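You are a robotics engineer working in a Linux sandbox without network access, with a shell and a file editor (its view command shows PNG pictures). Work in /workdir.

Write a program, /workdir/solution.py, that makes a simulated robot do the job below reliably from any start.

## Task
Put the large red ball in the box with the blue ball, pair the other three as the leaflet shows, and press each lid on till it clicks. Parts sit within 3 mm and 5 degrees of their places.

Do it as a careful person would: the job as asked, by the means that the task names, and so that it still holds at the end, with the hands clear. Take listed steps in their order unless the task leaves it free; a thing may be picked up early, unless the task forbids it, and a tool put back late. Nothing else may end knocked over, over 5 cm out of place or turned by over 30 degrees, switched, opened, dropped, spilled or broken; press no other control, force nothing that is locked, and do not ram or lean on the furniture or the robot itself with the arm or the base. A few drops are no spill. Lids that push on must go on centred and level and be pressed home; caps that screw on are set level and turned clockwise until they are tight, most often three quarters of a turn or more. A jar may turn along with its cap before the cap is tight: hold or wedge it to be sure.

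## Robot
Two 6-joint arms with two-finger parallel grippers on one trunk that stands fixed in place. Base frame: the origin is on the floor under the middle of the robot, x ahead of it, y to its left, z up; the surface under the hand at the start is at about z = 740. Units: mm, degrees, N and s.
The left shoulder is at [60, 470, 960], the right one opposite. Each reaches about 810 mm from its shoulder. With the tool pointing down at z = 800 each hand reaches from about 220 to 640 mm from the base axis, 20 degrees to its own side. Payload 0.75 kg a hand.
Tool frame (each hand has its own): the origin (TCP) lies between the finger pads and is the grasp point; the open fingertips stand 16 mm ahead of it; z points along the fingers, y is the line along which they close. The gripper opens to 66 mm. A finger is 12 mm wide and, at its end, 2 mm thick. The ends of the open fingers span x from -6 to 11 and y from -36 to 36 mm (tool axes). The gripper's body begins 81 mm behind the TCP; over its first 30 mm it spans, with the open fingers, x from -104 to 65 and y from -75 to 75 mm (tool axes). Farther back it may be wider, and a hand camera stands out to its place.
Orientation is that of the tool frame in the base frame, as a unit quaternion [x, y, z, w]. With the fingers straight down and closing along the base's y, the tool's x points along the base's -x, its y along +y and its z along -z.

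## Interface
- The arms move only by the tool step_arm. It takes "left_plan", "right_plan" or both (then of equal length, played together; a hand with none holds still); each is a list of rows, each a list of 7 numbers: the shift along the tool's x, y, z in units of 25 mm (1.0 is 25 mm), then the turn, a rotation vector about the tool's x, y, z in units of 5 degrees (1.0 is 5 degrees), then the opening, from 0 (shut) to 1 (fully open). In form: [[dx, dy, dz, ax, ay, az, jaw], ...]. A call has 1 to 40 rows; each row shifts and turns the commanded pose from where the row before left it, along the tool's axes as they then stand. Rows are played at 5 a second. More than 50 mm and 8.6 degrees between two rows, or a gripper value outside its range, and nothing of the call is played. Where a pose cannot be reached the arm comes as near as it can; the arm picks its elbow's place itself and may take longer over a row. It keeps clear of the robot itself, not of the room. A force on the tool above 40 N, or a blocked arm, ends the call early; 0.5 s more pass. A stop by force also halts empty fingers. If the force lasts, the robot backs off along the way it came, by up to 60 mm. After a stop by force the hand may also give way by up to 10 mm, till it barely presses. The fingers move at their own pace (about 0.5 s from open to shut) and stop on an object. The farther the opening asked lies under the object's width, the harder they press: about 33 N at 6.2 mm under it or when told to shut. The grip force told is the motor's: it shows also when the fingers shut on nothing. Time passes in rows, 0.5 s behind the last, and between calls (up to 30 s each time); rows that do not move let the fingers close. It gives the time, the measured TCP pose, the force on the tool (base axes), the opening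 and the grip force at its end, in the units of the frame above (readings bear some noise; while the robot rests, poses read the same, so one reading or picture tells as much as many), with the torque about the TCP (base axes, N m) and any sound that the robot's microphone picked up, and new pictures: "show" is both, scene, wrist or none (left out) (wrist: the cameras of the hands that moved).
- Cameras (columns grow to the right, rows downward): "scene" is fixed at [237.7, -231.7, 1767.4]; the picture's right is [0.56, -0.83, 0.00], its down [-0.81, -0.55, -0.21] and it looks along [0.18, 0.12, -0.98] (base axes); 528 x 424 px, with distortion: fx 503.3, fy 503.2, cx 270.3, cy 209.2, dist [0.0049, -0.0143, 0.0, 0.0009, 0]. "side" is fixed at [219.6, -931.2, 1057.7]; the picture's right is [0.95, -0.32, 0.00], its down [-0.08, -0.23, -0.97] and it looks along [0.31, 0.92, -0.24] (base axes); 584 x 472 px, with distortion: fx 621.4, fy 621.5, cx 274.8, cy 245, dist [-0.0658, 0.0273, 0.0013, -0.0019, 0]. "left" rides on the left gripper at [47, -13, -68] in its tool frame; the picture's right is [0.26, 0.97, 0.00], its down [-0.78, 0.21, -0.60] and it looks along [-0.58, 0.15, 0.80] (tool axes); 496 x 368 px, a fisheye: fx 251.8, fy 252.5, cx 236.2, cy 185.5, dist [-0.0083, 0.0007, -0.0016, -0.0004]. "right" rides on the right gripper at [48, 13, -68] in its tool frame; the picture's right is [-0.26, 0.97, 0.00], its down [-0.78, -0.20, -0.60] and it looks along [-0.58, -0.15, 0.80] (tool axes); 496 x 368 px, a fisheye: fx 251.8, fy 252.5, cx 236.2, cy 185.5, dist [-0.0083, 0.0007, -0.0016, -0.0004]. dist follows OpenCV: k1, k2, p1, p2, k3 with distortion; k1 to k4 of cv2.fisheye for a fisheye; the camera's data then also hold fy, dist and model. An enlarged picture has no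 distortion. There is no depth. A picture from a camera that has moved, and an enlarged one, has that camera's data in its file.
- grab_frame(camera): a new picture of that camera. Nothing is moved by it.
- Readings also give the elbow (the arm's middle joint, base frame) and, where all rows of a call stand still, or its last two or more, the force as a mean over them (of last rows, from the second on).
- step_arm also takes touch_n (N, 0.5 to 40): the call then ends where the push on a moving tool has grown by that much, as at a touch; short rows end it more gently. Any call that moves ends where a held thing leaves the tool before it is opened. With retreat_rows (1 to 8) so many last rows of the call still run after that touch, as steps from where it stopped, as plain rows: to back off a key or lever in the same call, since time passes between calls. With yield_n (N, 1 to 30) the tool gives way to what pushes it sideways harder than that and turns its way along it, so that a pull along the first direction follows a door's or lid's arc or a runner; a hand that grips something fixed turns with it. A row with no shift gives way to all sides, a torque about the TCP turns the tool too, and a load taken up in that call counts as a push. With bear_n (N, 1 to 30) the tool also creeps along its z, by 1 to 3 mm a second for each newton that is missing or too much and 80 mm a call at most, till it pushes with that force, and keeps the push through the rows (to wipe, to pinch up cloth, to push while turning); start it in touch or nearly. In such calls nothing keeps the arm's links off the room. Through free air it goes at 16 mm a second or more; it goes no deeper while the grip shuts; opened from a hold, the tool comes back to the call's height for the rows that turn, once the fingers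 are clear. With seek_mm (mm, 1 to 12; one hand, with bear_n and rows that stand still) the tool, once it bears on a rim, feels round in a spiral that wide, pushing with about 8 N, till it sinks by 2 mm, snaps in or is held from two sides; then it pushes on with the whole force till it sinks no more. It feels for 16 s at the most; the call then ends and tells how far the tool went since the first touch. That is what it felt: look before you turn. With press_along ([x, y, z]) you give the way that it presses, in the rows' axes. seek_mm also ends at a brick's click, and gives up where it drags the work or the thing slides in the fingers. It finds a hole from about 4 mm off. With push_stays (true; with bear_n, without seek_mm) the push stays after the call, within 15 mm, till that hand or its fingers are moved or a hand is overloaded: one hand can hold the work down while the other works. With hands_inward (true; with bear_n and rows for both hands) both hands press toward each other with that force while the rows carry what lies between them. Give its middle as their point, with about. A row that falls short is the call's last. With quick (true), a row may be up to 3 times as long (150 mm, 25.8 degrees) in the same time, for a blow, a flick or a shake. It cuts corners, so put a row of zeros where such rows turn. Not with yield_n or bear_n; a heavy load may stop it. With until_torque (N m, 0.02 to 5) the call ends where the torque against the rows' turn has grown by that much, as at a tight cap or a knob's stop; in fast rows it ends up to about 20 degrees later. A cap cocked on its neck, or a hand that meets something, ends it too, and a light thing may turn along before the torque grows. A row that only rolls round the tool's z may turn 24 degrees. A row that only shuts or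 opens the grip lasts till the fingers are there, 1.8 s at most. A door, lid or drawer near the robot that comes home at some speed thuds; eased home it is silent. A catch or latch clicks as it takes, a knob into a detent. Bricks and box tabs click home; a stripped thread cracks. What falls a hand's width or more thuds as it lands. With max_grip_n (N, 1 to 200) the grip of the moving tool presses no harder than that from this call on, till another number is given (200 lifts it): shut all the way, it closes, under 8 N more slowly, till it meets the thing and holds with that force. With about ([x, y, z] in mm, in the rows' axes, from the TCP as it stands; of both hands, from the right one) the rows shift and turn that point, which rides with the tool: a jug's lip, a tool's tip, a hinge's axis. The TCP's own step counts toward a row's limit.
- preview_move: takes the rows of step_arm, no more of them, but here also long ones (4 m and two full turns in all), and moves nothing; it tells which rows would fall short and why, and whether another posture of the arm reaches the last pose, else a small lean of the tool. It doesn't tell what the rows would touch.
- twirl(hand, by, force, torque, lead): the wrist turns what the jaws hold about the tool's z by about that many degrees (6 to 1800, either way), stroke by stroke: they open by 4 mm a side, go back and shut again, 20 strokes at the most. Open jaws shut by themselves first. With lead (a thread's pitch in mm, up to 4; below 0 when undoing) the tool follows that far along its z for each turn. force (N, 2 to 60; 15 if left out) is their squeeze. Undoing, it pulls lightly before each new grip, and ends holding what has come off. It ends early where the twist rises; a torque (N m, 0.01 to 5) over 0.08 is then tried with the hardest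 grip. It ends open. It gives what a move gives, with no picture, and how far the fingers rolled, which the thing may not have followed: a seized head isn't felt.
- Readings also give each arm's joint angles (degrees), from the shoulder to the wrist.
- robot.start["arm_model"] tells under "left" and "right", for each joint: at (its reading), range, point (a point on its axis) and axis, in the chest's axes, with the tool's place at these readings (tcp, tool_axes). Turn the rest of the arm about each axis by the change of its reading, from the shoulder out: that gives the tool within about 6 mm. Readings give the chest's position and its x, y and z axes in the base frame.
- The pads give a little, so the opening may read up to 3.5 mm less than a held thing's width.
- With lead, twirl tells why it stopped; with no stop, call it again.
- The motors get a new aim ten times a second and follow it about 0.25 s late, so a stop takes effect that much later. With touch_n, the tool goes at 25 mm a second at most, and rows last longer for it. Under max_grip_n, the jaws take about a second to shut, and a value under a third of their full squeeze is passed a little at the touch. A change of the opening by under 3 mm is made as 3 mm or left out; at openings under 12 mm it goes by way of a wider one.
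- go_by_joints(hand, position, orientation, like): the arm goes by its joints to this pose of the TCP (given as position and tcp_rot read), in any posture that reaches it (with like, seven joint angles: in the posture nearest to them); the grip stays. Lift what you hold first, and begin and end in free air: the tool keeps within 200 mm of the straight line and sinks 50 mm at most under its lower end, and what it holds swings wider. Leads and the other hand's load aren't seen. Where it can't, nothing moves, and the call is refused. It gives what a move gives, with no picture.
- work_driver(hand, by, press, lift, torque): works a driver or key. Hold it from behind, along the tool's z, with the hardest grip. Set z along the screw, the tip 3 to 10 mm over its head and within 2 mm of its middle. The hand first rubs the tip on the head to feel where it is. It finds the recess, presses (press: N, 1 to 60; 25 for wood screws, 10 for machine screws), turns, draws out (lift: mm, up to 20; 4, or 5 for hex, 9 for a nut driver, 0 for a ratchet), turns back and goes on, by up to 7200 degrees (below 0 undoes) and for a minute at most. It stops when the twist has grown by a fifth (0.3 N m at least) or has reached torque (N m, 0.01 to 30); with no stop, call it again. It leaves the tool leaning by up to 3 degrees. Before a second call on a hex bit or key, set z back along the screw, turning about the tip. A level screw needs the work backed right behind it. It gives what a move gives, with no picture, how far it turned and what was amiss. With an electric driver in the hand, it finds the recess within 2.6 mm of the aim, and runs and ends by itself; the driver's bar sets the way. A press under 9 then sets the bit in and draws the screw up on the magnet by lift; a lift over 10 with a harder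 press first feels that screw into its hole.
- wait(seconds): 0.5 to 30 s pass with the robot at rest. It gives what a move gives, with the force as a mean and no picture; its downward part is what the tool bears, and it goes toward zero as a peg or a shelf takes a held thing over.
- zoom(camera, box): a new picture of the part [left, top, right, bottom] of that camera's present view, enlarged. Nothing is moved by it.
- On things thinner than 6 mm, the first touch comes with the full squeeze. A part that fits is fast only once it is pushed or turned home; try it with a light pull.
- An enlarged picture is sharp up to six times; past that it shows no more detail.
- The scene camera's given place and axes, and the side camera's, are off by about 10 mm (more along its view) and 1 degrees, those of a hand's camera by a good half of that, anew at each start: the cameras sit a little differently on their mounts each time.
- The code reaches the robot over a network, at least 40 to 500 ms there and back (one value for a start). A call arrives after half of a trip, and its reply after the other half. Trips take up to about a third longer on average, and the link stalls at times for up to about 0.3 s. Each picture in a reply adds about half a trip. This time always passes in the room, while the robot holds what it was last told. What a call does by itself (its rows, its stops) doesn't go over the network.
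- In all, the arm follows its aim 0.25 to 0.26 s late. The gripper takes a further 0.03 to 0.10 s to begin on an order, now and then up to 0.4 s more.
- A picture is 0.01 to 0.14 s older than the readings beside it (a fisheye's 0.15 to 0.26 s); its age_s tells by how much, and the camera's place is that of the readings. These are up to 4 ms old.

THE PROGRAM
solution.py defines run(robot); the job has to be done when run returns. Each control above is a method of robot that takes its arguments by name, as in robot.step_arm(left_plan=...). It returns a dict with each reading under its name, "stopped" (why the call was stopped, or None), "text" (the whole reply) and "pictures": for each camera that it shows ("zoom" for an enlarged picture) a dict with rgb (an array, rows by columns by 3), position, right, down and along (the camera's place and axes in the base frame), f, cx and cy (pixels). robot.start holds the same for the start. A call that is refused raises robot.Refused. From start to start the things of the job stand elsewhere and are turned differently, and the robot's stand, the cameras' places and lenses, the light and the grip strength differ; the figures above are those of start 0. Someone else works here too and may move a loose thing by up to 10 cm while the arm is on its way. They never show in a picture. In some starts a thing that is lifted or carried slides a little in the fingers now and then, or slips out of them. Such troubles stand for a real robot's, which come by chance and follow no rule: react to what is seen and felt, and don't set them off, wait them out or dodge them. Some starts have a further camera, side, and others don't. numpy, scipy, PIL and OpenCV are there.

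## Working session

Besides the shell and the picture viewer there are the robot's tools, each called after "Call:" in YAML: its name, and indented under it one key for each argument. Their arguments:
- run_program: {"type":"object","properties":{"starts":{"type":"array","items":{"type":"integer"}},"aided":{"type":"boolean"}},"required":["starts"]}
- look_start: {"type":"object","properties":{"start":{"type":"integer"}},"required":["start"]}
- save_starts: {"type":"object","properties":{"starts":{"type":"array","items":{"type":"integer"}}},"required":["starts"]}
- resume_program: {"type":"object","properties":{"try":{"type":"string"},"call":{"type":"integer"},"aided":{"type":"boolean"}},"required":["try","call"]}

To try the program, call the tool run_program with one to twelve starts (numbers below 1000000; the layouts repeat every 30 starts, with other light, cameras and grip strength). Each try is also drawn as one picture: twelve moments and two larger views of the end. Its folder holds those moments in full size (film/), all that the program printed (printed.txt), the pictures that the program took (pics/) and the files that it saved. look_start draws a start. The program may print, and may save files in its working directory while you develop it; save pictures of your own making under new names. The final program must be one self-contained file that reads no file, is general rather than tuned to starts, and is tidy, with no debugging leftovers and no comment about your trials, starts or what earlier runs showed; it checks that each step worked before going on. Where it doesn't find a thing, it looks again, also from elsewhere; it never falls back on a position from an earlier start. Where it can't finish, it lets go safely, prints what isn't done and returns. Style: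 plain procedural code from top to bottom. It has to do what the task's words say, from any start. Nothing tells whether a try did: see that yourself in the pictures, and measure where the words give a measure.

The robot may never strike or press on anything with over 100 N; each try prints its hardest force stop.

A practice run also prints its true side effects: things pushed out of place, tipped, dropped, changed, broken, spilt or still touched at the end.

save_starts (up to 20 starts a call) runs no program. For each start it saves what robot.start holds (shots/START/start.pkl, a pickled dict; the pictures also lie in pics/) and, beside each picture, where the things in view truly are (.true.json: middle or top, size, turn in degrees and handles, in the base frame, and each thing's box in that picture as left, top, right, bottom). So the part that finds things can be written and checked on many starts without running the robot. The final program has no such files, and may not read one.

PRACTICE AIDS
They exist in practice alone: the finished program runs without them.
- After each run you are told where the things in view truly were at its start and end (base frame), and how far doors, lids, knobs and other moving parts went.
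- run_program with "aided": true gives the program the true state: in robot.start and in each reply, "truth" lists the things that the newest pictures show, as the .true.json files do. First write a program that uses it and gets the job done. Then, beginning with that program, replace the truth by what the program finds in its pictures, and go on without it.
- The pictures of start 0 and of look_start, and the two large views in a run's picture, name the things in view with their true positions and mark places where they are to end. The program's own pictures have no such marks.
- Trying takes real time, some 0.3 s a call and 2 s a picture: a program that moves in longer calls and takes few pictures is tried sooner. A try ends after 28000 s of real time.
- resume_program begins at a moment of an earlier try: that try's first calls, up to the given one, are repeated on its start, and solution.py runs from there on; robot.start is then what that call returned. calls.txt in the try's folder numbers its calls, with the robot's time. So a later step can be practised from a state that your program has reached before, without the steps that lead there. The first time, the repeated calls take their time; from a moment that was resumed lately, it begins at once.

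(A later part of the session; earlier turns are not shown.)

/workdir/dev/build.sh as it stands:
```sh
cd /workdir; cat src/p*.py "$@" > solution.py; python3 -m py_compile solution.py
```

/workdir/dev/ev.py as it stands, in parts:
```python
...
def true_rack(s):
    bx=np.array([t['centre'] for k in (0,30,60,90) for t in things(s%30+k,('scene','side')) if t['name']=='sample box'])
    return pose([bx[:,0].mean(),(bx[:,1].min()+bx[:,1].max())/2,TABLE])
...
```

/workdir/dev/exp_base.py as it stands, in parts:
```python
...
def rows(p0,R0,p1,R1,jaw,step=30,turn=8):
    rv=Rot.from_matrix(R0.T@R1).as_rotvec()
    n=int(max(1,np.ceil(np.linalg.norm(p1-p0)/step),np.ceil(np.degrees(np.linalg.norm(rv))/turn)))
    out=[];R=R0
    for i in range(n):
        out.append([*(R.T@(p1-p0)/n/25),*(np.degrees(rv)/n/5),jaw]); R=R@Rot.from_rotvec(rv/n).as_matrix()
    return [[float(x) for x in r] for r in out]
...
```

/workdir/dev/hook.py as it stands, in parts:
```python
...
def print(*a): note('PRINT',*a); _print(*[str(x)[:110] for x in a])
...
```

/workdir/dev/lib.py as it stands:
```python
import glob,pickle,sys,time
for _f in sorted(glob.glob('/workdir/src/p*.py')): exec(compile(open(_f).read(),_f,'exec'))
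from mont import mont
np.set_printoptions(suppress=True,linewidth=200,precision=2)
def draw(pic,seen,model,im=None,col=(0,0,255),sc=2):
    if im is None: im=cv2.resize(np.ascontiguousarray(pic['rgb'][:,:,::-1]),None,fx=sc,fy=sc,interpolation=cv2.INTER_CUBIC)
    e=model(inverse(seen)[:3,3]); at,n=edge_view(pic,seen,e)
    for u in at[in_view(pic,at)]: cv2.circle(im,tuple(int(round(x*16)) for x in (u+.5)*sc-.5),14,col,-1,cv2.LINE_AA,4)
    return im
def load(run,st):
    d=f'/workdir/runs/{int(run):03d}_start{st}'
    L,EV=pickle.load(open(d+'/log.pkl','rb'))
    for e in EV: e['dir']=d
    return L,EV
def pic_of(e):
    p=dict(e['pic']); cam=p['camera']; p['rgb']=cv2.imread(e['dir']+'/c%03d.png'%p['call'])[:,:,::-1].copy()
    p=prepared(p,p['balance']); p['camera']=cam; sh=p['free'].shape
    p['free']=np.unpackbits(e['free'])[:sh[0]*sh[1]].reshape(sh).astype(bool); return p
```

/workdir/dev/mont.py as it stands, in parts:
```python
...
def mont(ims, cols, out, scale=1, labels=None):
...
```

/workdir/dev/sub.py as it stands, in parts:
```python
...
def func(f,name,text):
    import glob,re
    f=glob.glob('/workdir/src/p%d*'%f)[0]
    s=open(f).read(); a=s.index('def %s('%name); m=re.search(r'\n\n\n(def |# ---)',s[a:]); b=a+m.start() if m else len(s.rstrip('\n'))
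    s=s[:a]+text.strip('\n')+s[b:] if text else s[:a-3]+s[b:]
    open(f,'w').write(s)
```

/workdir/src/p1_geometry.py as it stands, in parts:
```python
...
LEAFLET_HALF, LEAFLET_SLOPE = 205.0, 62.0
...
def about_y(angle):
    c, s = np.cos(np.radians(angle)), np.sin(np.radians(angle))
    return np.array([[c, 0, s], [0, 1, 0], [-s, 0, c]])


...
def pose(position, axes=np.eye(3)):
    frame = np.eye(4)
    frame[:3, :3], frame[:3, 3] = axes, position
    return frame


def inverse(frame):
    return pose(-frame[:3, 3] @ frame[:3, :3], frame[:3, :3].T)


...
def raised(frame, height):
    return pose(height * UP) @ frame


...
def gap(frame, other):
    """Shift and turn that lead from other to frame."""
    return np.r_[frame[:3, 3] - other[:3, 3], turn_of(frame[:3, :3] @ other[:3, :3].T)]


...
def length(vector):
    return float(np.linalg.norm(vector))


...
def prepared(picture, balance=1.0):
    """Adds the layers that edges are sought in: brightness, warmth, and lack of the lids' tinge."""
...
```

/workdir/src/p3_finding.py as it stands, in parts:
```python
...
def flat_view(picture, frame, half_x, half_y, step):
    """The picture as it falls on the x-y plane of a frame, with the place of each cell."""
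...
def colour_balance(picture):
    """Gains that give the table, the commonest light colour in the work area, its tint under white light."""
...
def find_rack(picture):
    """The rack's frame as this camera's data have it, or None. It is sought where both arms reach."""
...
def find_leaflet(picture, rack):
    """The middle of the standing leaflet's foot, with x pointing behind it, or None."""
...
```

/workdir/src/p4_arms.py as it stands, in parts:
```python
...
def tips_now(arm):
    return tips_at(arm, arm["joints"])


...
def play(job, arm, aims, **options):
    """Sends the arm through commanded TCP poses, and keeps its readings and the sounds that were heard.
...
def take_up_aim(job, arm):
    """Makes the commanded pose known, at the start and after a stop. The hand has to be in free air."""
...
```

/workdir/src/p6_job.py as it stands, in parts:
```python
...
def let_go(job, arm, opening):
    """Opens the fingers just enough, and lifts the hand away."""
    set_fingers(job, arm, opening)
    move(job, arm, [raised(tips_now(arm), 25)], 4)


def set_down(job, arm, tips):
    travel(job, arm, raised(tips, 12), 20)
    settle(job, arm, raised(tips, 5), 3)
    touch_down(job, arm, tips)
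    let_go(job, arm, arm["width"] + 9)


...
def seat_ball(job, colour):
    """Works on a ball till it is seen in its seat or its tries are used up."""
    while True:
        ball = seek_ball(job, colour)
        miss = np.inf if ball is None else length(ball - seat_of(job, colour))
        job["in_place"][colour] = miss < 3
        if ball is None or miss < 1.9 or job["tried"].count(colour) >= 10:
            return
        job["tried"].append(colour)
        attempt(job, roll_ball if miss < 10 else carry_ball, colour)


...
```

```bash
cd /workdir && grep -v "  lid 0\.\|sight" runs/039_start46/notes.txt | grep -B14 -A12 "TEXT.*left the tool" | cut -c1-260; python3 - <<'E'
import pickle,numpy as np
for s in (40,41,42,43,46,47,48,49):
    L,EV=pickle.load(open(f'/workdir/runs/039_start{s}/log.pkl','rb'))
    for i,(n,k,r) in enumerate(L):
        if r.get('stopped'):
            h='left' if 'left_plan' in k else 'right'; rows=np.array(k[h+'_plan']); j=np.argmax(rows[:,6]>0)
            name='large ball' if 'ball' in r['stopped'] else 'box lid'
            def things(q): return np.array([t['centre']+[t['tilt']] for t in L[q][2].get('truth',[]) if t['name']==name])
            a=things(i-1); out=[]
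            for q in (i,i+1,i+2,i+4):
                b=things(q)
                out.append([list(map(int,x)) for x in b if np.abs(a-x).max(1).min()>2])
            print(s,i+1,r['stopped'][:10],'v',(np.linalg.norm(rows[j,:3])*125).round(),np.round(r[h+'_position']),out)
E
```

```text
[373] touch press_lid went [0.9 1. -9.6] miss [0.4 0.2 1. ]
[374] push 4 [1.2 0.2 9.8] [0. -0.4 -0.3]
[375] push 9 [-0.8 -0.9 12.9] [-0.1 -0.3 0.2]
[376] push 14 [1.8 0.8 17.1] [-0.5 -1. -0.4]
[377] TEXT ['heard: snap']
[377] push 19 [4.6 3.3 21.5] [-0.7 -1.4 -1.4]
[381] lid 0.79 [351. -62. 750.] [-0.7 -0.2 0.1 0. -0. 1.7]
[381] lid 0.35 [192. 278. 749.] [-0.3 4.2 -0. -0. -0. 0.1]
[381] lid 0.30 [191. 503. 749.] [16.6 4.9 -0.3 -0. 0. 0.5]
[381] LIDS [351. -62. 750. 8.]
[381] PICK_LID left [351. -62. 750.] [2. -1.] q [-64. 75. 30. 10. 63. 100.]
[386] lid 0.96 [352. -63. 749.] [0.7 -0.5 -0.6 -0. -0.2 0. ]
[389] lid 0.84 [352. -62. 749.] [-0.3 0.3 0.1 0. 0.1 -0.2]
[390] settle 1 [0.4 1. -1.1 0.3 -0.1 -0.2]
[392] TEXT ['stopped in row 8 (left hand): the held thing left the tool; the commanded pose is now the measured one']
[392] PRINT Trying again: left arm: stopped in row 8 (left hand): the held thing left the tool; the commanded pose is now the measured one
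[396] lid 0.77 [352. -65. 750.] [-2.3 -0.3 0.1 0. -0. 2.7]
[396] lid 0.35 [192. 278. 749.] [-0.5 4.3 0. -0. 0. 0. ]
[396] lid 0.30 [191. 503. 749.] [16.5 4.6 -0.3 -0. 0. 0.9]
[396] LIDS [352. -65. 750. 9.]
[397] lid 0.81 [352. -65. 750.] [-0.3 -0.6 0.1 0. -0. 2.7]
[397] lid 0.32 [192. 278. 749.] [-0.4 4.4 0. -0. -0. 0.2]
[397] lid 0.32 [191. 504. 749.] [16.4 4.8 -0.3 -0. 0. 0.8]
[398] ball white 0.80 [452. 148. 763.] [0.4 -0.4 -0.3]
[398] SEEK white (([452., 147., 763.]), ([0.3, -0.5, 0. ]))
[399] lid 0.79 [352. -65. 749.] [-2.4 -0.3 0.1 0. 0. 2.7]
[399] lid 0.34 [192. 278. 749.] [-0.5 4.2 0. -0. 0. 0.8]
40 77 DROP ball v 25.0 [406. -39. 819.] [[[372, -259, 751, 117]], [[381, -274, 751, 56]], [[381, -274, 751, 56]], [[381, -274, 751, 56]]]
40 126 DROP ball v 32.0 [480. 145. 816.] [[[481, 1245, 751, 138]], [[479, 1489, 746, 54]], [[479, 1489, 746, 54]], [[479, 1489, 746, 54]]]
40 282 DROP lid v 64.0 [ 443. -165.  830.] [[[464, -154, 765, 26]], [[464, -154, 765, 26]], [[464, -154, 765, 26]], [[464, -154, 765, 26]]]
40 295 DROP lid v 34.0 [ 465. -178.  799.] [[[470, -155, 768, 27]], [[470, -155, 768, 27]], [[470, -155, 768, 27]], [[470, -155, 768, 27]]]
41 75 DROP ball v 27.0 [397.  10. 818.] [[[414, 41, 759, 61]], [[414, 41, 759, 61]], [[414, 41, 759, 61]], [[414, 41, 759, 61]]]
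41 95 DROP ball v 40.0 [405.  -6. 799.] [[[418, 0, 763, 92]], [[418, 0, 763, 92]], [[418, 0, 763, 92]], [[418, 0, 763, 92]]]
41 202 DROP lid v 27.0 [ 302. -274.  773.] [[], [[300, -282, 790, 1]], [[300, -283, 790, 0]], []]Traceback (most recent call last):
  File "<stdin>", line 11, in <module>
  File "<stdin>", line 8, in things
IndexError: list index out of range
```

```bash
cd /workdir && python3 - <<'E'
import pickle,numpy as np
np.set_printoptions(suppress=True,linewidth=200,precision=2)
for s in (42,43,46,47,48,49):
    L,EV=pickle.load(open(f'/workdir/runs/039_start{s}/log.pkl','rb'))
    for i,(n,k,r) in enumerate(L):
        if r.get('stopped'):
            h='left' if 'left_plan' in k else 'right'; rows=np.array(k[h+'_plan']); j=np.argmax(rows[:,6]>0)
            name='large ball' if 'ball' in r['stopped'] else 'box lid'
            def things(q): return np.array([t['centre']+[t['tilt']] for t in L[q][2].get('truth',[]) if t['name']==name])
            a=things(i-1); out=[]
            for q in (i,i+4):
                b=things(q)
                out.append([list(map(int,x)) for x in b if np.abs(a-x).max(1).min()>2])
            print(s,i+1,r['stopped'][:10],'v',(np.linalg.norm(rows[j,:3])*125).round(),np.round(r[h+'_position']),out, round(r['time']-L[i-1][2].get('time',0),1),len(rows))
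L,EV=pickle.load(open(f'/workdir/runs/039_start46/log.pkl','rb'))
for i in (389,390,391,392):
    r=L[i][2]; print(i+1,r['time'],r['left_gripper_width'],r['left_grasp_force'],r['left_position'],[(t['centre'],t['tilt'],t['yaw']) for t in r['truth'] if t['name']=='box lid' and t['centre'][0]<400])
E
```

```text
42 73 DROP ball v 66.0 [452. -10. 811.] [[[468, 0, 763, 43]], [[468, 0, 763, 43]]] 2.6 8
42 94 DROP ball v 0.0 [457.  62. 818.] [[[468, 80, 763, 30]], [[468, 80, 763, 30]]] 2.9 4
42 181 DROP lid v 66.0 [ 542. -281.  822.] [[[544, -275, 749, 0]], [[544, -275, 749, 0]]] 451.1 12
42 214 DROP lid v 42.0 [ 536. -258.  829.] [[[537, -260, 749, 0]], [[537, -260, 749, 0]]] 4.6 40
43 51 DROP ball v 13.0 [488. -20. 815.] [[[447, -10, 751, 85]], [[447, -10, 751, 85]]] 5.5 34
43 95 DROP ball v 33.0 [486. 204. 817.] [[[480, 213, 751, 4]], [[480, 213, 751, 4]]] 4.3 40
43 261 DROP lid v 41.0 [ 417. -217.  778.] [[], []] 3.5 12
43 290 DROP lid v 52.0 [499. -80. 819.] [[[488, -99, 770, 21]], [[488, -99, 770, 21]]] 5.6 25
46 47 DROP ball v 41.0 [336. 316. 810.] [[[331, 317, 751, 0]], [[331, 317, 751, 0]]] 3.1 11
46 64 DROP ball v 34.0 [367. 231. 819.] [[[358, 251, 751, 5]], [[358, 251, 751, 5]]] 5.1 40
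46 222 DROP lid v 65.0 [344. -18. 816.] [[[354, -5, 749, 0]], [[354, -5, 749, 0]]] 2.7 14
46 291 DROP lid v 40.0 [ 474. -244.  787.] [[], []] 3.5 12
46 392 stopped in v 48.0 [360. -78. 790.] [[[367, -82, 749, 0]], [[367, -82, 749, 0]]] 2.6 12
47 49 DROP ball v 34.0 [436. -37. 817.] [[[230, -43, 750, 96]], [[154, -47, 57, 52]]] 3.4 18
47 86 DROP ball v 29.0 [378. 216. 780.] [[[389, 200, 751, 140]], [[389, 200, 751, 140]]] 3.1 12
47 271 DROP lid v 29.0 [ 384. -265.  771.] [[], []] 2.7 12
47 325 DROP lid v 6.0 [ 415. -150.  827.] [[[385, -124, 754, 8]], [[385, -124, 754, 8]]] 7.2 40
48 78 DROP ball v 37.0 [427. 217. 816.] [[[419, 231, 751, 3]], [[419, 231, 751, 3]]] 4.7 40
48 96 DROP ball v 21.0 [502.  26. 812.] [[[504, 41, 759, 29]], [[504, 41, 759, 29]]] 3.1 16
48 230 DROP lid v 36.0 [419. -84. 829.] [[[406, -78, 749, 0]], [[406, -78, 749, 0]]] 4.4 40
48 263 DROP lid v 54.0 [ 435. -145.  828.] [[[423, -157, 749, 0]], [[423, -157, 749, 0]]] 7.2 40
49 83 DROP ball v 52.0 [332. 110. 775.] [[], []] 2.7 12
49 107 DROP ball v 12.0 [456.  48. 817.] [[[472, 51, 763, 103]], [[472, 51, 763, 103]]] 4.7 16
49 228 DROP lid v 61.0 [308. -24. 776.] [[], []] 3.0 12
49 259 DROP lid v 57.0 [308. -26. 783.] [[], []] 3.2 12
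390 929.3 57.9 0.0 [359.9, -77.6, 762.5] [([367.0, -80.0, 749.0], 0, -83.0)]
391 931.2 48.3 29.9 [359.1, -78.6, 762.6] [([367.0, -79.0, 750.0], 0, -83.0)]
392 933.8 0.0 23.4 [360.4, -78.0, 789.5] [([367.0, -82.0, 749.0], 0, -82.0)]
393 936.2 0.0 23.6 [360.2, -77.7, 818.1] [([367.0, -82.0, 749.0], 0, -82.0)]
```

```bash
cd /workdir && python3 - <<'E'
import pickle,numpy as np,glob,re
np.set_printoptions(suppress=True,linewidth=200,precision=2)
M=[];T=[];U=[]
for d in sorted(glob.glob('/workdir/runs/03[2-9]_start*')):
    try: N=open(d+'/notes.txt').read().split('\n')
    except: continue
    seen={}
    for l in N:
        m=re.search(r'SEEK (\w+) \(\(\[.*\]\), \(\[(.*)\]\)\)',l)
        if m and m[1] in('red','yellow','white','pink'):
            v=np.array(eval(m[2]))
            if np.linalg.norm(v)<9 and m[1] not in seen: seen[m[1]]=v
        m=re.search(r'ball None (\S+) \[.*\] \[(.*)\]',l)
        if m and float(m[1])>0.55: U.append(np.array(m[2].split(),float)[:2])
    M+=list(seen.values())
    L,_=pickle.load(open(d+'/log.pkl','rb'))
    tr=L[-1][2].get('truth',[])
    B=np.array([t['centre'] for t in tr if t['name']=='sample box'])
    for t in tr:
        if t['name']=='large ball' and len(B):
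            e=np.array(t['centre'])-B; e=e[np.abs(e[:,1]).argmin()]
            if abs(e[1])<10 and -30<e[0]<0: T.append(e[:2]+[16.5,0])
M,T,U=map(np.array,(M,T,U))
for A in (M,T,U):
    r=np.linalg.norm(A[:,:2],axis=1); print(len(A),A.mean(0),A.std(0),np.sort(r)[-14:],[(r>x).mean().round(3) for x in(1,1.3,1.5,1.9)])
E
```

```text
149 [-0.07 -0.01  0.  ] [0.6 0.6 0. ] [1.22 1.3  1.32 1.33 1.34 1.39 1.39 1.39 1.43 1.5  1.75 1.75 2.24 4.08] [np.float64(0.208), np.float64(0.081), np.float64(0.027), np.float64(0.013)]
149 [-0.27 -0.08] [0.62 0.76] [1.5  1.5  1.5  1.5  1.5  1.5  1.5  1.8  1.8  1.8  2.06 2.06 2.5  5.22] [np.float64(0.436), np.float64(0.101), np.float64(0.047), np.float64(0.027)]
213 [-0.04  0.08] [0.37 0.42] [1.08 1.1  1.12 1.17 1.2  1.22 1.24 1.3  1.3  1.35 1.43 1.49 1.65 1.7 ] [np.float64(0.075), np.float64(0.028), np.float64(0.009), np.float64(0.0)]
```

```bash
cd /workdir && cat > dev/fin.py <<'E'
# fin.py glob : worst final true offsets (aided runs)
import pickle,numpy as np,glob,sys
for d in sorted(glob.glob('/workdir/runs/'+sys.argv[1]+'_start*')):
    try: L,_=pickle.load(open(d+'/log.pkl','rb'))
    except Exception: continue
    tr=L[-1][2].get('truth',[])
    B=np.array([t['centre'] for t in tr if t['name']=='sample box'])
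    for t in tr:
        if t['name']=='large ball' and len(B):
            e=np.array(t['centre'])-B; e=e[np.abs(e[:,1]).argmin()]
            if abs(e[1])<10 and -30<e[0]<30 and np.hypot(abs(e[0])-16.5,e[1])>1.9: print(d[-14:],e)
E
python3 dev/fin.py '03[2-9]'
```

```text
ns/032_start14 [-18.  -5.   4.]
ns/032_start19 [-16.  -2.   4.]
ns/033_start29 [-17.   2.   4.]
s/038_start157 [-19.   0.   4.]
```

```bash
cd /workdir && cat dev/ev.py dev/mont.py; ls tmp | grep -i leaf; ls tmp | wc -l
```

```text
# ev.py starts... : scene finders on saved starts against the truth
import sys,json,os; sys.path.insert(0,'/workdir/dev')
exec(open('/workdir/dev/lib.py').read())
cv2.setNumThreads(1)
def things(s,cams=('scene',)): return [t for c in cams if os.path.exists(f'/workdir/shots/{s}/pics/000_{c}.true.json') for t in json.load(open(f'/workdir/shots/{s}/pics/000_{c}.true.json'))['things']]
def true_rack(s):
    bx=np.array([t['centre'] for k in (0,30,60,90) for t in things(s%30+k,('scene','side')) if t['name']=='sample box'])
    return pose([bx[:,0].mean(),(bx[:,1].min()+bx[:,1].max())/2,TABLE])
def one(s):
    raw=pickle.load(open(f'/workdir/shots/{s}/start.pkl','rb'))['pictures']['scene']
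    p=dict(prepared(raw,colour_balance(raw)),name='scene'); R=true_rack(s); r=find_rack(p)
    if r is None: return dict(s=s,rack=None)
    p['camera']=R@inverse(r)@p['camera']; lf=find_leaflet(p,R); bd=find_board(p); T=things(s)
    B=np.array([t['centre'] for t in T if 'ball' in t['name'] and t['centre'][2]<762]); Ld=np.array([t['centre'] for t in T if 'lid' in t['name']]).reshape(-1,3)
    v=ball_view(p); ranks=[]
    for c in LOOSE:
        cs=ball_candidates(v,c,R,lf); ok=[i for i,x in enumerate(cs) if len(B) and np.linalg.norm(pixels_of(p,B)-pixels_of(p,x),axis=1).min()<3]
        ranks.append(ok[0] if ok else -1)
    lids=find_lids(p,R,lf,set()); e=[round(np.linalg.norm(Ld[:,:2]-l[:2,3],axis=1).min()) if len(Ld) else 99 for l in lids]
    f=lambda x:None if x is None else np.r_[x[:2,3],heading(x)].round().astype(int).tolist()
    return dict(s=s,rack=gap(r,R).round().astype(int).tolist(),leaf=f(lf),board=f(bd),boxes=[find_boxes(p,R)[c] for c in LOOSE]==[2,1,0,3],balls=ranks,nb=len(B),lids=e,nl=len(Ld))
if __name__=='__main__':
    from multiprocessing import Pool
    S=[int(a) for a in sys.argv[1:]] or sorted(map(int,os.listdir('/workdir/shots')))
    with Pool(2) as P: R=P.map(one,S,1)
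    if len(S)<25:
        for r in R: print(*r.values())
    else:
        pickle.dump(R,open('/workdir/tmp/ev.pkl','wb'))
        for r in R:
            same=[x for x in R if x['s']%30==r['s']%30 and x['rack']]
            def odd(k):
                vs=[x[k] for x in same if x[k]]
                return r[k] is None or (np.abs(np.median(vs,0)-r[k])>[9,25,4]).any()
            if r['rack'] is None or max(map(abs,r['rack'][:2]))>38 or odd('leaf') or not r['boxes'] or max(r['lids']+[0])>7: print(*r.values())
        ok=[r for r in R if r['rack']]
        print(len(R),'balls found',sum(x>=0 for r in ok for x in r['balls']),'first',sum(x==0 for r in ok for x in r['balls']),'of',sum(r['nb'] for r in ok),'lids',sum(x<8 for r in ok for x in r['lids']),'of',sum(r['nl'] for r in ok),'boards',sum(r['board'] is not None for r in ok))
import sys, cv2, numpy as np
def mont(ims, cols, out, scale=1, labels=None):
    h=max(i.shape[0] for i in ims); w=max(i.shape[1] for i in ims)
    rows=(len(ims)+cols-1)//cols
    M=np.zeros((rows*h,cols*w,3),np.uint8)
    for k,i in enumerate(ims):
        M[k//cols*h:k//cols*h+i.shape[0],k%cols*w:k%cols*w+i.shape[1]]=i
        if labels: cv2.putText(M,str(labels[k]),(k%cols*w+4,k//cols*h+16),0,0.55,(0,255,255),1,cv2.LINE_AA)
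    if scale!=1: M=cv2.resize(M,None,fx=scale,fy=scale,interpolation=cv2.INTER_CUBIC if scale>1 else cv2.INTER_AREA)
    cv2.imwrite(out,M)
if __name__=='__main__':
    out=sys.argv[1]; cols=int(sys.argv[2]); sc=float(sys.argv[3])
    mont([cv2.imread(f) for f in sys.argv[4:]],cols,out,sc,['/'.join(f.split('/')[1:2]+f.split('/')[-1:]) for f in sys.argv[4:]])
41
```

```bash
cd /workdir && cat > tmp/leaf.py <<'E'
import sys; sys.path.insert(0,'/workdir/dev')
from ev import *
ims=[];lab=[]
for s in range(30):
    raw=pickle.load(open(f'/workdir/shots/{s}/start.pkl','rb'))['pictures']['scene']
    p=dict(prepared(raw,colour_balance(raw)),name='scene'); R=true_rack(s); r=find_rack(p)
    p['camera']=R@inverse(r)@p['camera']; lf=find_leaflet(p,R)
    if lf is None: continue
    v=flat_view(p,lf@pose([0,0,0],about_y(-LEAFLET_SLOPE))@pose([110,0,0]),115,215,1.3)
    ims.append(np.uint8(np.clip(v['rgb'][::-1,::-1,::-1]*200,0,255))); lab.append(s)
mont(ims,5,'/workdir/tmp/m.png',1,lab)
E
python3 tmp/leaf.py
```

```text
(no output)
```

View /workdir/tmp/m.png

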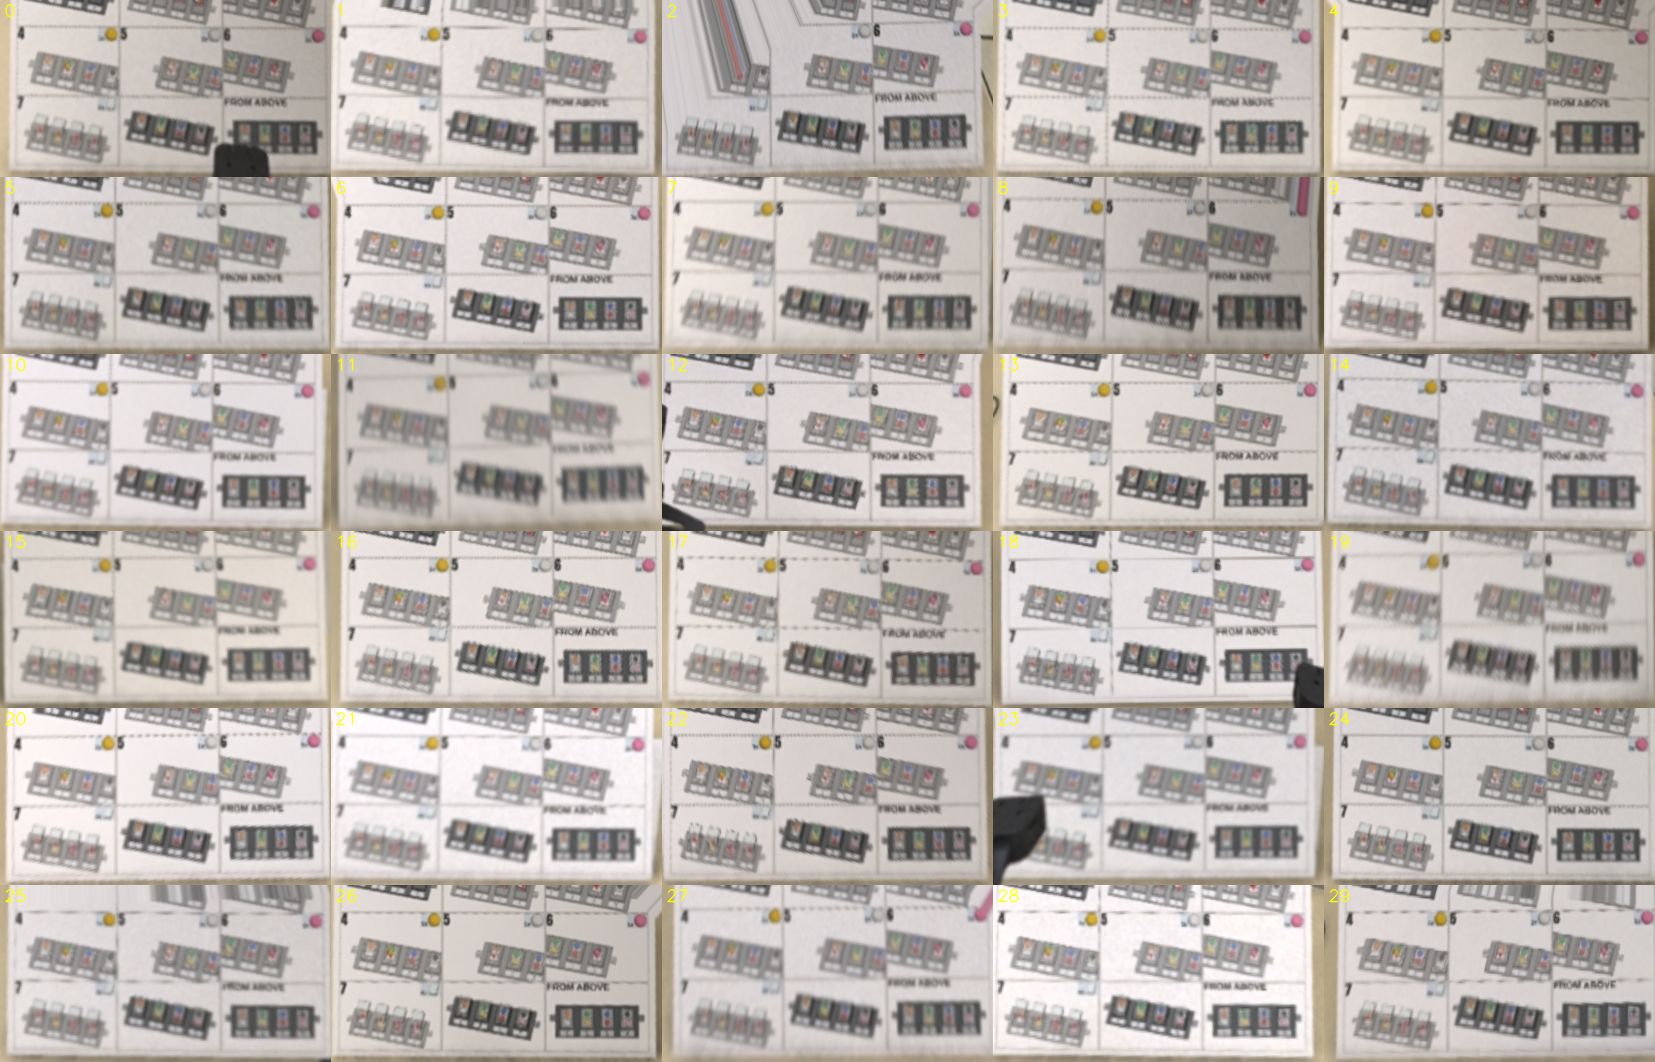

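```bash
cd /workdir && cp -r src tmp/src_039 && python3 - <<'E'
import sys; sys.path.insert(0,'dev'); from sub import *
func(6,'recover','''def free_hand(job, arm):
    """After trouble: lifts a hand clear, and puts what it still holds back where it was taken."""
    holding = arm["opening"] == 0 and arm["width"] > 8
    if holding and length(gap(tips_now(arm), arm["taken_at"])) < 6:
        let_go(job, arm, arm["width"] + 9)
        holding = False
    if arm["lost"]:
        play(job, arm, [raised(arm["aim"], height) for height in range(0, 45, 5)])
        take_up_aim(job, arm)
    if holding and arm["width"] > 8:
        set_down(job, arm, arm["taken_at"])


def recover(job):
    """Frees both hands. Each has a second go, as a thing may slip out on its way back."""
    for arm in job["arms"].values():
        try:
            free_hand(job, arm)
        except RuntimeError:
            free_hand(job, arm)
''')
sub(6,'miss < 1.9 or','miss < 1.6 or')
E
cat > dev/fault2.py <<'E'


# ---- development only: one ball is put 4 mm off unnoticed, to practise taking a lid off again
_OFF={'yellow':np.array([0,4.,0]),'pink':np.array([-1,-3.5,0])}
_seat=seat_of
def seat_of(job,colour): return _seat(job,colour)+_OFF.get(colour,0)
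_chk=check_under_lid
def check_under_lid(job,picture,box):
    for c in list(_OFF):
        if job['box_of'][c]==box: _OFF.pop(c)
    _chk(job,picture,box)
E
sh dev/build.sh dev/hook.py dev/fault2.py
```

```text
(no output)
```

Call:
run_program:
  starts: [50,51,52,53]
  aided: true

```text
start 50: the program ran to its end; ended at 1578 s after 617 calls; force stops 0; side effects: none; picture: runs/040_start50/film.png
truly, at the start (base frame, mm): sample box middle [485.0, 230.0, 759.0], turned -90.0 degrees; large ball middle [502.0, 230.0, 763.0], turned -90.0 degrees; sample box middle [485.0, 150.0, 759.0], turned -90.0 degrees; large ball middle [502.0, 150.0, 763.0], turned -90.0 degrees; sample box middle [485.0, 70.0, 759.0], turned -90.0 degrees; large ball middle [502.0, 70.0, 763.0], turned -90.0 degrees; sample box middle [485.0, -10.0, 759.0], turned -90.0 degrees; large ball middle [502.0, -10.0, 763.0], turned -90.0 degrees; large ball middle [578.0, 144.0, 751.0], turned -131.0 degrees; large ball middle [571.0, 299.0, 751.0], turned -43.0 degrees; large ball middle [535.0, 363.0, 751.0], turned -49.0 degrees; large ball middle [410.0, 399.0, 751.0], turned 23.0 degrees; box lid middle [337.0, 80.0, 749.0], turned -173.0 degrees; box lid middle [306.0, -127.0, 749.0], turned 46.0 degrees; box lid middle [350.0, -28.0, 749.0], turned 88.0 degrees; box lid middle [624.0, -119.0, 749.0], turned -4.0 degrees
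truly, at the end (base frame, mm): sample box middle [485.0, 230.0, 759.0], turned -90.0 degrees; large ball middle [501.0, 230.0, 763.0], turned -90.0 degrees; sample box middle [485.0, 150.0, 759.0], turned -90.0 degrees; large ball middle [501.0, 151.0, 763.0], turned -90.0 degrees; sample box middle [485.0, 70.0, 759.0], turned -90.0 degrees; large ball middle [501.0, 70.0, 763.0], turned -90.0 degrees; sample box middle [485.0, -10.0, 759.0], turned -90.0 degrees; large ball middle [502.0, -10.0, 763.0], turned -90.0 degrees; large ball middle [469.0, 230.0, 763.0], turned -42.0 degrees; large ball middle [468.0, 151.0, 763.0], turned -41.0 degrees; large ball middle [468.0, 70.0, 763.0], turned 155.0 degrees; large ball middle [411.0, 399.0, 751.0], turned 22.0 degrees; box lid middle [485.0, 70.0, 772.0], turned 90.0 degrees; box lid middle [485.0, 150.0, 773.0], turned -90.0 degrees; box lid middle [485.0, 230.0, 772.0], turned -90.0 degrees; box lid middle [624.0, -119.0, 749.0], turned -4.0 degrees
Trying again: left hand: its camera does not find the rack
Trying again: left hand: its camera does not find the rack
Trying again: left hand: its camera does not find the rack
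Trying again: left hand: its camera does not find the rack
Trying again: left hand: its camera does not find the rack
Trying again: left hand: its camera does not find the rack
Trying again: left hand: its camera does not find the rack
Trying again: left hand: its camera does not find the rack
Trying again: left hand: its camera does not find the rack
Trying again: left hand: its camera does not find the rack
Trying again: a lid is not where it was
Trying again: the yellow ball has rolled off its seat
Trying again: the yellow ball has rolled off its seat
Not done: the pink ball and the black one were not both seen in their places.
Not done: no lid has clicked on the box with the black ball.

start 51: the program ran to its end; ended at 1204 s after 459 calls; force stops 0; side effects: none; picture: runs/040_start51/film.png
truly, at the start (base frame, mm): sample box middle [485.0, 130.0, 759.0], turned -90.0 degrees; large ball middle [502.0, 130.0, 763.0], turned -90.0 degrees; sample box middle [485.0, 50.0, 759.0], turned -90.0 degrees; large ball middle [502.0, 50.0, 763.0], turned -90.0 degrees; sample box middle [485.0, -30.0, 759.0], turned -90.0 degrees; large ball middle [502.0, -30.0, 763.0], turned -90.0 degrees; sample box middle [485.0, -110.0, 759.0], turned -90.0 degrees; large ball middle [502.0, -110.0, 763.0], turned -90.0 degrees; large ball middle [261.0, -25.0, 751.0], turned -113.0 degrees; large ball middle [572.0, 56.0, 751.0], turned -148.0 degrees; large ball middle [279.0, 55.0, 757.0], turned -16.0 degrees; large ball middle [470.0, 271.0, 751.0], turned -49.0 degrees; box lid middle [352.0, -37.0, 749.0], turned -80.0 degrees; box lid middle [319.0, -124.0, 749.0], turned 63.0 degrees; box lid middle [638.0, -175.0, 749.0], turned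 168.0 degrees; box lid middle [304.0, -233.0, 749.0], turned -43.0 degrees
truly, at the end (base frame, mm): sample box middle [485.0, 130.0, 759.0], turned -90.0 degrees; large ball middle [501.0, 130.0, 763.0], turned -90.0 degrees; sample box middle [485.0, 50.0, 759.0], turned -90.0 degrees; large ball middle [501.0, 50.0, 763.0], turned -90.0 degrees; sample box middle [485.0, -30.0, 759.0], turned -90.0 degrees; large ball middle [501.0, -30.0, 763.0], turned -90.0 degrees; sample box middle [485.0, -110.0, 759.0], turned -90.0 degrees; large ball middle [503.0, -109.0, 763.0], turned -90.0 degrees; large ball middle [468.0, 131.0, 763.0], turned -80.0 degrees; large ball middle [468.0, 50.0, 763.0], turned -128.0 degrees; large ball middle [468.0, -30.0, 763.0], turned 29.0 degrees; large ball middle [469.0, -109.0, 763.0], turned 62.0 degrees; box lid middle [485.0, 130.0, 772.0], turned -90.0 degrees; box lid middle [485.0, -110.0, 773.0], turned -90.0 degrees; box lid middle [485.0, 50.0, 772.0], turned 90.0 degrees; box lid middle [485.0, -30.0, 772.0], turned 90.0 degrees
Trying again: the pink ball has rolled off its seat
Trying again: the pink ball has rolled off its seat
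Trying again: the yellow ball has rolled off its seat
Trying again: the yellow ball has rolled off its seat

start 52: the program ran to its end; ended at 1146 s after 434 calls; force stops 0; side effects: none; picture: runs/040_start52/film.png
truly, at the start (base frame, mm): sample box middle [485.0, 30.0, 759.0], turned -90.0 degrees; large ball middle [501.0, 30.0, 763.0], turned -90.0 degrees; sample box middle [485.0, -50.0, 759.0], turned -90.0 degrees; large ball middle [502.0, -50.0, 763.0], turned -90.0 degrees; sample box middle [485.0, -130.0, 759.0], turned -90.0 degrees; large ball middle [502.0, -130.0, 763.0], turned -90.0 degrees; sample box middle [485.0, -210.0, 759.0], turned -90.0 degrees; large ball middle [502.0, -210.0, 763.0], turned -90.0 degrees; large ball middle [326.0, 45.0, 757.0], turned 115.0 degrees; large ball middle [340.0, 211.0, 751.0], turned 19.0 degrees; large ball middle [273.0, -146.0, 751.0], turned 104.0 degrees; large ball middle [414.0, 223.0, 751.0], turned 58.0 degrees; box lid middle [351.0, -139.0, 749.0], turned 108.0 degrees; box lid middle [506.0, -331.0, 749.0], turned 129.0 degrees; box lid middle [321.0, -317.0, 749.0], turned 77.0 degrees; box lid middle [320.0, -238.0, 749.0], turned 103.0 degrees
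truly, at the end (base frame, mm): sample box middle [485.0, 30.0, 759.0], turned -90.0 degrees; large ball middle [501.0, 29.0, 763.0], turned -90.0 degrees; sample box middle [485.0, -50.0, 759.0], turned -90.0 degrees; large ball middle [502.0, -51.0, 763.0], turned -94.0 degrees; sample box middle [485.0, -130.0, 759.0], turned -90.0 degrees; large ball middle [502.0, -130.0, 763.0], turned -90.0 degrees; sample box middle [485.0, -210.0, 759.0], turned -90.0 degrees; large ball middle [501.0, -210.0, 763.0], turned -90.0 degrees; large ball middle [469.0, 30.0, 763.0], turned 58.0 degrees; large ball middle [468.0, -51.0, 763.0], turned 170.0 degrees; large ball middle [469.0, -130.0, 763.0], turned -109.0 degrees; large ball middle [467.0, -213.0, 763.0], turned 105.0 degrees; box lid middle [485.0, -130.0, 772.0], turned 90.0 degrees; box lid middle [485.0, -50.0, 772.0], turned 90.0 degrees; box lid middle [485.0, 30.0, 773.0], turned -90.0 degrees; box lid middle [485.0, -210.0, 772.0], turned 90.0 degrees
Trying again: the pink ball has rolled off its seat
Trying again: the pink ball has rolled off its seat
Trying again: a lid is not where it was
Trying again: the yellow ball has rolled off its seat
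Trying again: the yellow ball has rolled off its seat
Not done: the pink ball and the black one were not both seen in their places.

start 53: the program ran to its end; ended at 1222 s after 496 calls; force stops 0; side effects: none; picture: runs/040_start53/film.png
truly, at the start (base frame, mm): sample box middle [485.0, 230.0, 759.0], turned -90.0 degrees; large ball middle [501.0, 230.0, 763.0], turned -90.0 degrees; sample box middle [485.0, 150.0, 759.0], turned -90.0 degrees; large ball middle [501.0, 150.0, 763.0], turned -90.0 degrees; sample box middle [485.0, 70.0, 759.0], turned -90.0 degrees; large ball middle [501.0, 70.0, 763.0], turned -90.0 degrees; sample box middle [485.0, -10.0, 759.0], turned -90.0 degrees; large ball middle [502.0, -10.0, 763.0], turned -90.0 degrees; large ball middle [463.0, 358.0, 751.0], turned 20.0 degrees; large ball middle [388.0, 186.0, 751.0], turned -97.0 degrees; large ball middle [374.0, -45.0, 751.0], turned -34.0 degrees; large ball middle [265.0, 275.0, 757.0], turned -149.0 degrees; box lid middle [320.0, 78.0, 749.0], turned -86.0 degrees; box lid middle [554.0, -112.0, 749.0], turned 54.0 degrees; box lid middle [298.0, -96.0, 749.0], turned -165.0 degrees; box lid middle [405.0, -130.0, 749.0], turned 133.0 degrees
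truly, at the end (base frame, mm): sample box middle [484.0, 230.0, 759.0], turned -90.0 degrees; large ball middle [501.0, 230.0, 763.0], turned -90.0 degrees; sample box middle [485.0, 150.0, 759.0], turned -90.0 degrees; large ball middle [501.0, 151.0, 763.0], turned -89.0 degrees; sample box middle [485.0, 71.0, 759.0], turned -90.0 degrees; large ball middle [501.0, 71.0, 763.0], turned -90.0 degrees; sample box middle [485.0, -10.0, 759.0], turned -90.0 degrees; large ball middle [501.0, -11.0, 763.0], turned -90.0 degrees; large ball middle [468.0, 230.0, 763.0], turned 53.0 degrees; large ball middle [469.0, 151.0, 763.0], turned -97.0 degrees; large ball middle [468.0, 71.0, 763.0], turned 27.0 degrees; large ball middle [468.0, -9.0, 763.0], turned 9.0 degrees; box lid middle [484.0, 230.0, 772.0], turned -90.0 degrees; box lid middle [485.0, 71.0, 772.0], turned 90.0 degrees; box lid middle [485.0, -10.0, 772.0], turned 90.0 degrees; box lid middle [485.0, 150.0, 772.0], turned 90.0 degrees
Trying again: the yellow ball has rolled off its seat
Trying again: the yellow ball has rolled off its seat
Trying again: the pink ball has rolled off its seat
Trying again: the pink ball has rolled off its seat
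```

```bash
cd /workdir && grep -v "  lid 0\." runs/040_start50/notes.txt | grep -B4 "does not find" | cut -c1-200 | head -40; grep -h "sight" runs/03[3-9]*/notes.txt runs/040*/notes.txt | awk '{print $5, $4, $3}' | sort -n | head -40 | tr '\n' ';'
```

```text
[122] ball pink 0.76 [425. 417. 751.] [0.1 -0.3 0.4]
[124] grip 20.20 33.40
[124] PUT_BALL left pink [479. 3. 775.] [3. -1.] q [-55. 70. 36. 15. 60. 137.]
[129] sight False 0.67 103 [-0. 0. 0. 0. 0. 0.]
[129] PRINT Trying again: left hand: its camera does not find the rack
--
[148] ball pink 0.71 [425. 417. 751.] [-0.2 -0. 0.7]
[150] grip 20.20 32.30
[150] PUT_BALL left pink [479. 3. 775.] [3. -1.] q [-55. 70. 36. 15. 60. 137.]
[155] sight False 0.69 104 [0. 0. 0. -0. -0. -0.]
[155] PRINT Trying again: left hand: its camera does not find the rack
--
[177] ball pink 0.76 [425. 417. 752.] [-0.2 0.3 0.3]
[179] grip 20.20 33.10
[179] PUT_BALL left pink [479. 3. 775.] [3. -1.] q [-55. 70. 36. 15. 60. 137.]
[184] sight False 0.66 105 [0. 0. 0. 0. -0. 0.]
[184] PRINT Trying again: left hand: its camera does not find the rack
--
[203] ball pink 0.74 [425. 417. 751.] [0.3 0.2 -0.2]
[205] grip 20.20 32.40
[205] PUT_BALL left pink [479. 3. 775.] [3. -1.] q [-55. 70. 36. 15. 60. 137.]
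[210] sight False 0.68 104 [0. 0. 0. 0. -0. -0.]
[210] PRINT Trying again: left hand: its camera does not find the rack
--
[229] ball pink 0.68 [426. 417. 751.] [0.1 0.5 -0.5]
[231] grip 20.20 33.20
[231] PUT_BALL left pink [479. 3. 775.] [3. -1.] q [-55. 70. 36. 15. 60. 137.]
[236] sight False 0.65 104 [0. 0. 0. 0. 0. -0.]
[236] PRINT Trying again: left hand: its camera does not find the rack
--
[255] ball pink 0.73 [426. 416. 751.] [0.2 0.4 -0.7]
[257] grip 20.20 33.10
[257] PUT_BALL left pink [479. 3. 775.] [3. -1.] q [-55. 70. 36. 15. 60. 137.]
[262] sight False 0.69 105 [0. 0. 0. -0. -0. 0.]
[262] PRINT Trying again: left hand: its camera does not find the rack
--
[281] ball pink 0.74 [426. 416. 751.] [-0.3 0.1 0.8]
[283] grip 20.20 33.40
[283] PUT_BALL left pink [479. 3. 775.] [3. -1.] q [-55. 70. 36. 15. 60. 137.]
[288] sight False 0.69 105 [0. 0. 0. 0. -0. -0.]
103 0.67 False;104 0.65 False;104 0.68 False;104 0.69 False;104 0.72 False;105 0.58 False;105 0.66 False;105 0.67 False;105 0.69 False;105 0.69 False;105 0.71 False;107 0.55 False;109 0.55 False;110 0.57 False;175 0.59 True;185 0.67 True;186 0.48 True;186 0.61 True;188 0.62 True;191 0.78 True;191 0.87 True;194 0.63 True;195 0.63 True;195 0.69 True;197 0.80 True;201 0.72 True;202 0.57 True;202 0.77 True;202 0.78 True;203 0.66 True;204 0.60 True;204 0.67 True;205 0.57 True;208 0.60 True;209 0.61 True;209 0.65 True;210 0.54 True;211 0.59 True;212 0.82 True;213 0.78 True;
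```

```bash
cd /workdir && grep "sight False" runs/03[0-9]*/notes.txt runs/040*/notes.txt | cut -c1-60; python3 dev/show.py 40 50 2 1 129 155; cat dev/show.py
```

```text
runs/030_start15/notes.txt:[11] sight False 0.90 33 [0. -0. 
runs/034_start37/notes.txt:[135] sight False 0.58 105 [0. -0
runs/034_start37/notes.txt:[357] sight False 0.57 110 [0. -0
runs/034_start37/notes.txt:[469] sight False 0.55 107 [0. -0
runs/034_start37/notes.txt:[505] sight False 0.55 109 [0. 0.
runs/040_start50/notes.txt:[129] sight False 0.67 103 [-0. 0
runs/040_start50/notes.txt:[155] sight False 0.69 104 [0. 0.
runs/040_start50/notes.txt:[184] sight False 0.66 105 [0. 0.
runs/040_start50/notes.txt:[210] sight False 0.68 104 [0. 0.
runs/040_start50/notes.txt:[236] sight False 0.65 104 [0. 0.
runs/040_start50/notes.txt:[262] sight False 0.69 105 [0. 0.
runs/040_start50/notes.txt:[288] sight False 0.69 105 [0. 0.
runs/040_start50/notes.txt:[314] sight False 0.67 105 [0. 0.
runs/040_start50/notes.txt:[340] sight False 0.72 104 [0. 0.
runs/040_start50/notes.txt:[368] sight False 0.71 105 [0. 0.
# show.py run start cols scale calls...
import sys; sys.path.insert(0,'/workdir/dev')
exec(open('/workdir/dev/lib.py').read())
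L,EV=load(sys.argv[1],sys.argv[2]); cols=int(sys.argv[3]); sc=float(sys.argv[4]); ims=[]
d=f'/workdir/runs/{int(sys.argv[1]):03d}_start{sys.argv[2]}'
for c in map(int,sys.argv[5:]):
    im=cv2.resize(cv2.imread(d+'/c%03d.png'%c),None,fx=sc,fy=sc,interpolation=cv2.INTER_CUBIC); txt=str(c)
    for e in EV:
        if e['pic'].get('call')!=c: continue
        p=pic_of(e)
        if e['kind']=='fit':
            draw(p,e['fit']['seen'],lambda eye:e['edges'].astype(float),im,(0,0,255) if 'lid' in e['by'] else (0,200,0),sc); txt+=' %s %.2f'%(e['by'][-4:],e['fit']['share'])
        elif e['kind']=='ball':
            u=pixels_of(p,e['near'])*sc; cv2.drawMarker(im,(int(u[0]),int(u[1])),(255,0,0),cv2.MARKER_CROSS,8); txt+=' '+e['colour']+('' if e['ball'] is not None else ' NONE')
            if e['ball'] is not None: draw(p,inverse(p['camera'])@pose(e['ball']),ball_edges,im,(255,0,255),sc)
    cv2.putText(im,txt,(5,20),0,.6,(0,255,255),2); ims.append(im)
h=max(i.shape[0] for i in ims); w=max(i.shape[1] for i in ims)
out=np.zeros((h*-(-len(ims)//cols),w*cols,3),np.uint8)
for k,i in enumerate(ims): out[k//cols*h:k//cols*h+i.shape[0],k%cols*w:k%cols*w+i.shape[1]]=i
cv2.imwrite('/workdir/tmp/m.png',out)
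```

View /workdir/tmp/m.png

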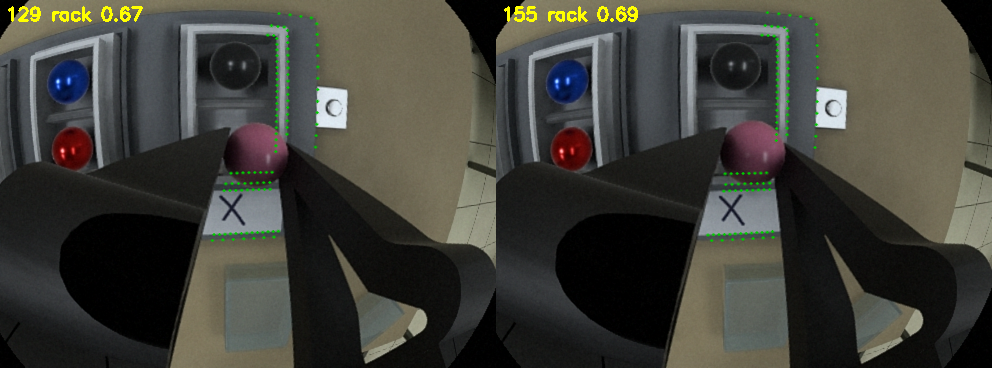

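```bash
cd /workdir && cat > tmp/mask.py <<'E'
import sys; sys.path.insert(0,'/workdir/dev')
exec(open('/workdir/dev/lib.py').read())
ims=[];lab=[]
for run_,st,c in ((40,50,129),(34,37,135),(40,51,None),(40,52,None),(40,53,None),(38,157,None)):
    L,EV=load(run_,st); job=pickle.load(open(EV[0]['dir']+'/job.pkl','rb'))
    print(st,[a['mount'][:3,3] for a in job['arms'].values()])
    for e in EV:
        if e['kind']=='fit' and (e['pic']['call']==c or c is None and e['by']=='sight_rack' and L[e['pic']['call']-2][2].get(e['pic']['name']+'_gripper_width',66)<25):
            p=pic_of(e); im=p['rgb'][:,:,::-1].copy(); im[~p['free'],2]=160; ims.append(im); lab.append(st); break
mont(ims,3,'tmp/m.png',1,lab)
E
python3 tmp/mask.py; python3 - <<'E'
import glob,pickle,numpy as np
M=[]
for d in sorted(glob.glob('/workdir/runs/0[34]*_start*')):
    try: job=pickle.load(open(d+'/job.pkl','rb')); M+=[np.r_[a['mount'][:3,3],int(d.split('start')[1])] for a in job['arms'].values()]
    except Exception as e: pass
M=np.array(M); np.set_printoptions(suppress=True,precision=1); print(M.min(0),M.max(0)); print(M[np.argsort(M[:,0])[:12]])
E
```

```text
50 [array([ 38.39, -17.67, -79.54]), array([ 37.74,  13.12, -75.81])]
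37 [array([ 53.97, -15.47, -90.12]), array([ 41.85,  13.55, -87.85])]
51 [array([ 49.  , -15.79, -90.08]), array([ 41.68,  12.79, -75.56])]
52 [array([ 51.63, -10.1 , -86.64]), array([ 41.46,   0.48, -80.87])]
53 [array([ 38.39, -10.77, -80.82]), array([ 42.31,  16.49, -84.96])]
157 [array([ 45.16, -11.3 , -76.51]), array([ 36.  ,   8.84, -78.61])]
[ 33.  -20.9 -93.1  11. ] [ 54.   18.9 -69.1 157. ]
[[ 33.   11.  -80.3  21. ]
 [ 34.1   9.9 -76.   44. ]
 [ 35.5  13.7 -82.4  47. ]
 [ 36.    8.8 -78.6 157. ]
 [ 36.2  18.9 -88.3  40. ]
 [ 36.5   6.  -82.1  18. ]
 [ 36.7  16.8 -81.3  90. ]
 [ 36.9 -11.6 -73.6  33. ]
 [ 37.    9.8 -85.5  93. ]
 [ 37.1  14.4 -82.7  45. ]
 [ 37.3  13.5 -69.1  28. ]
 [ 37.5  -8.6 -76.8 120. ]]
```

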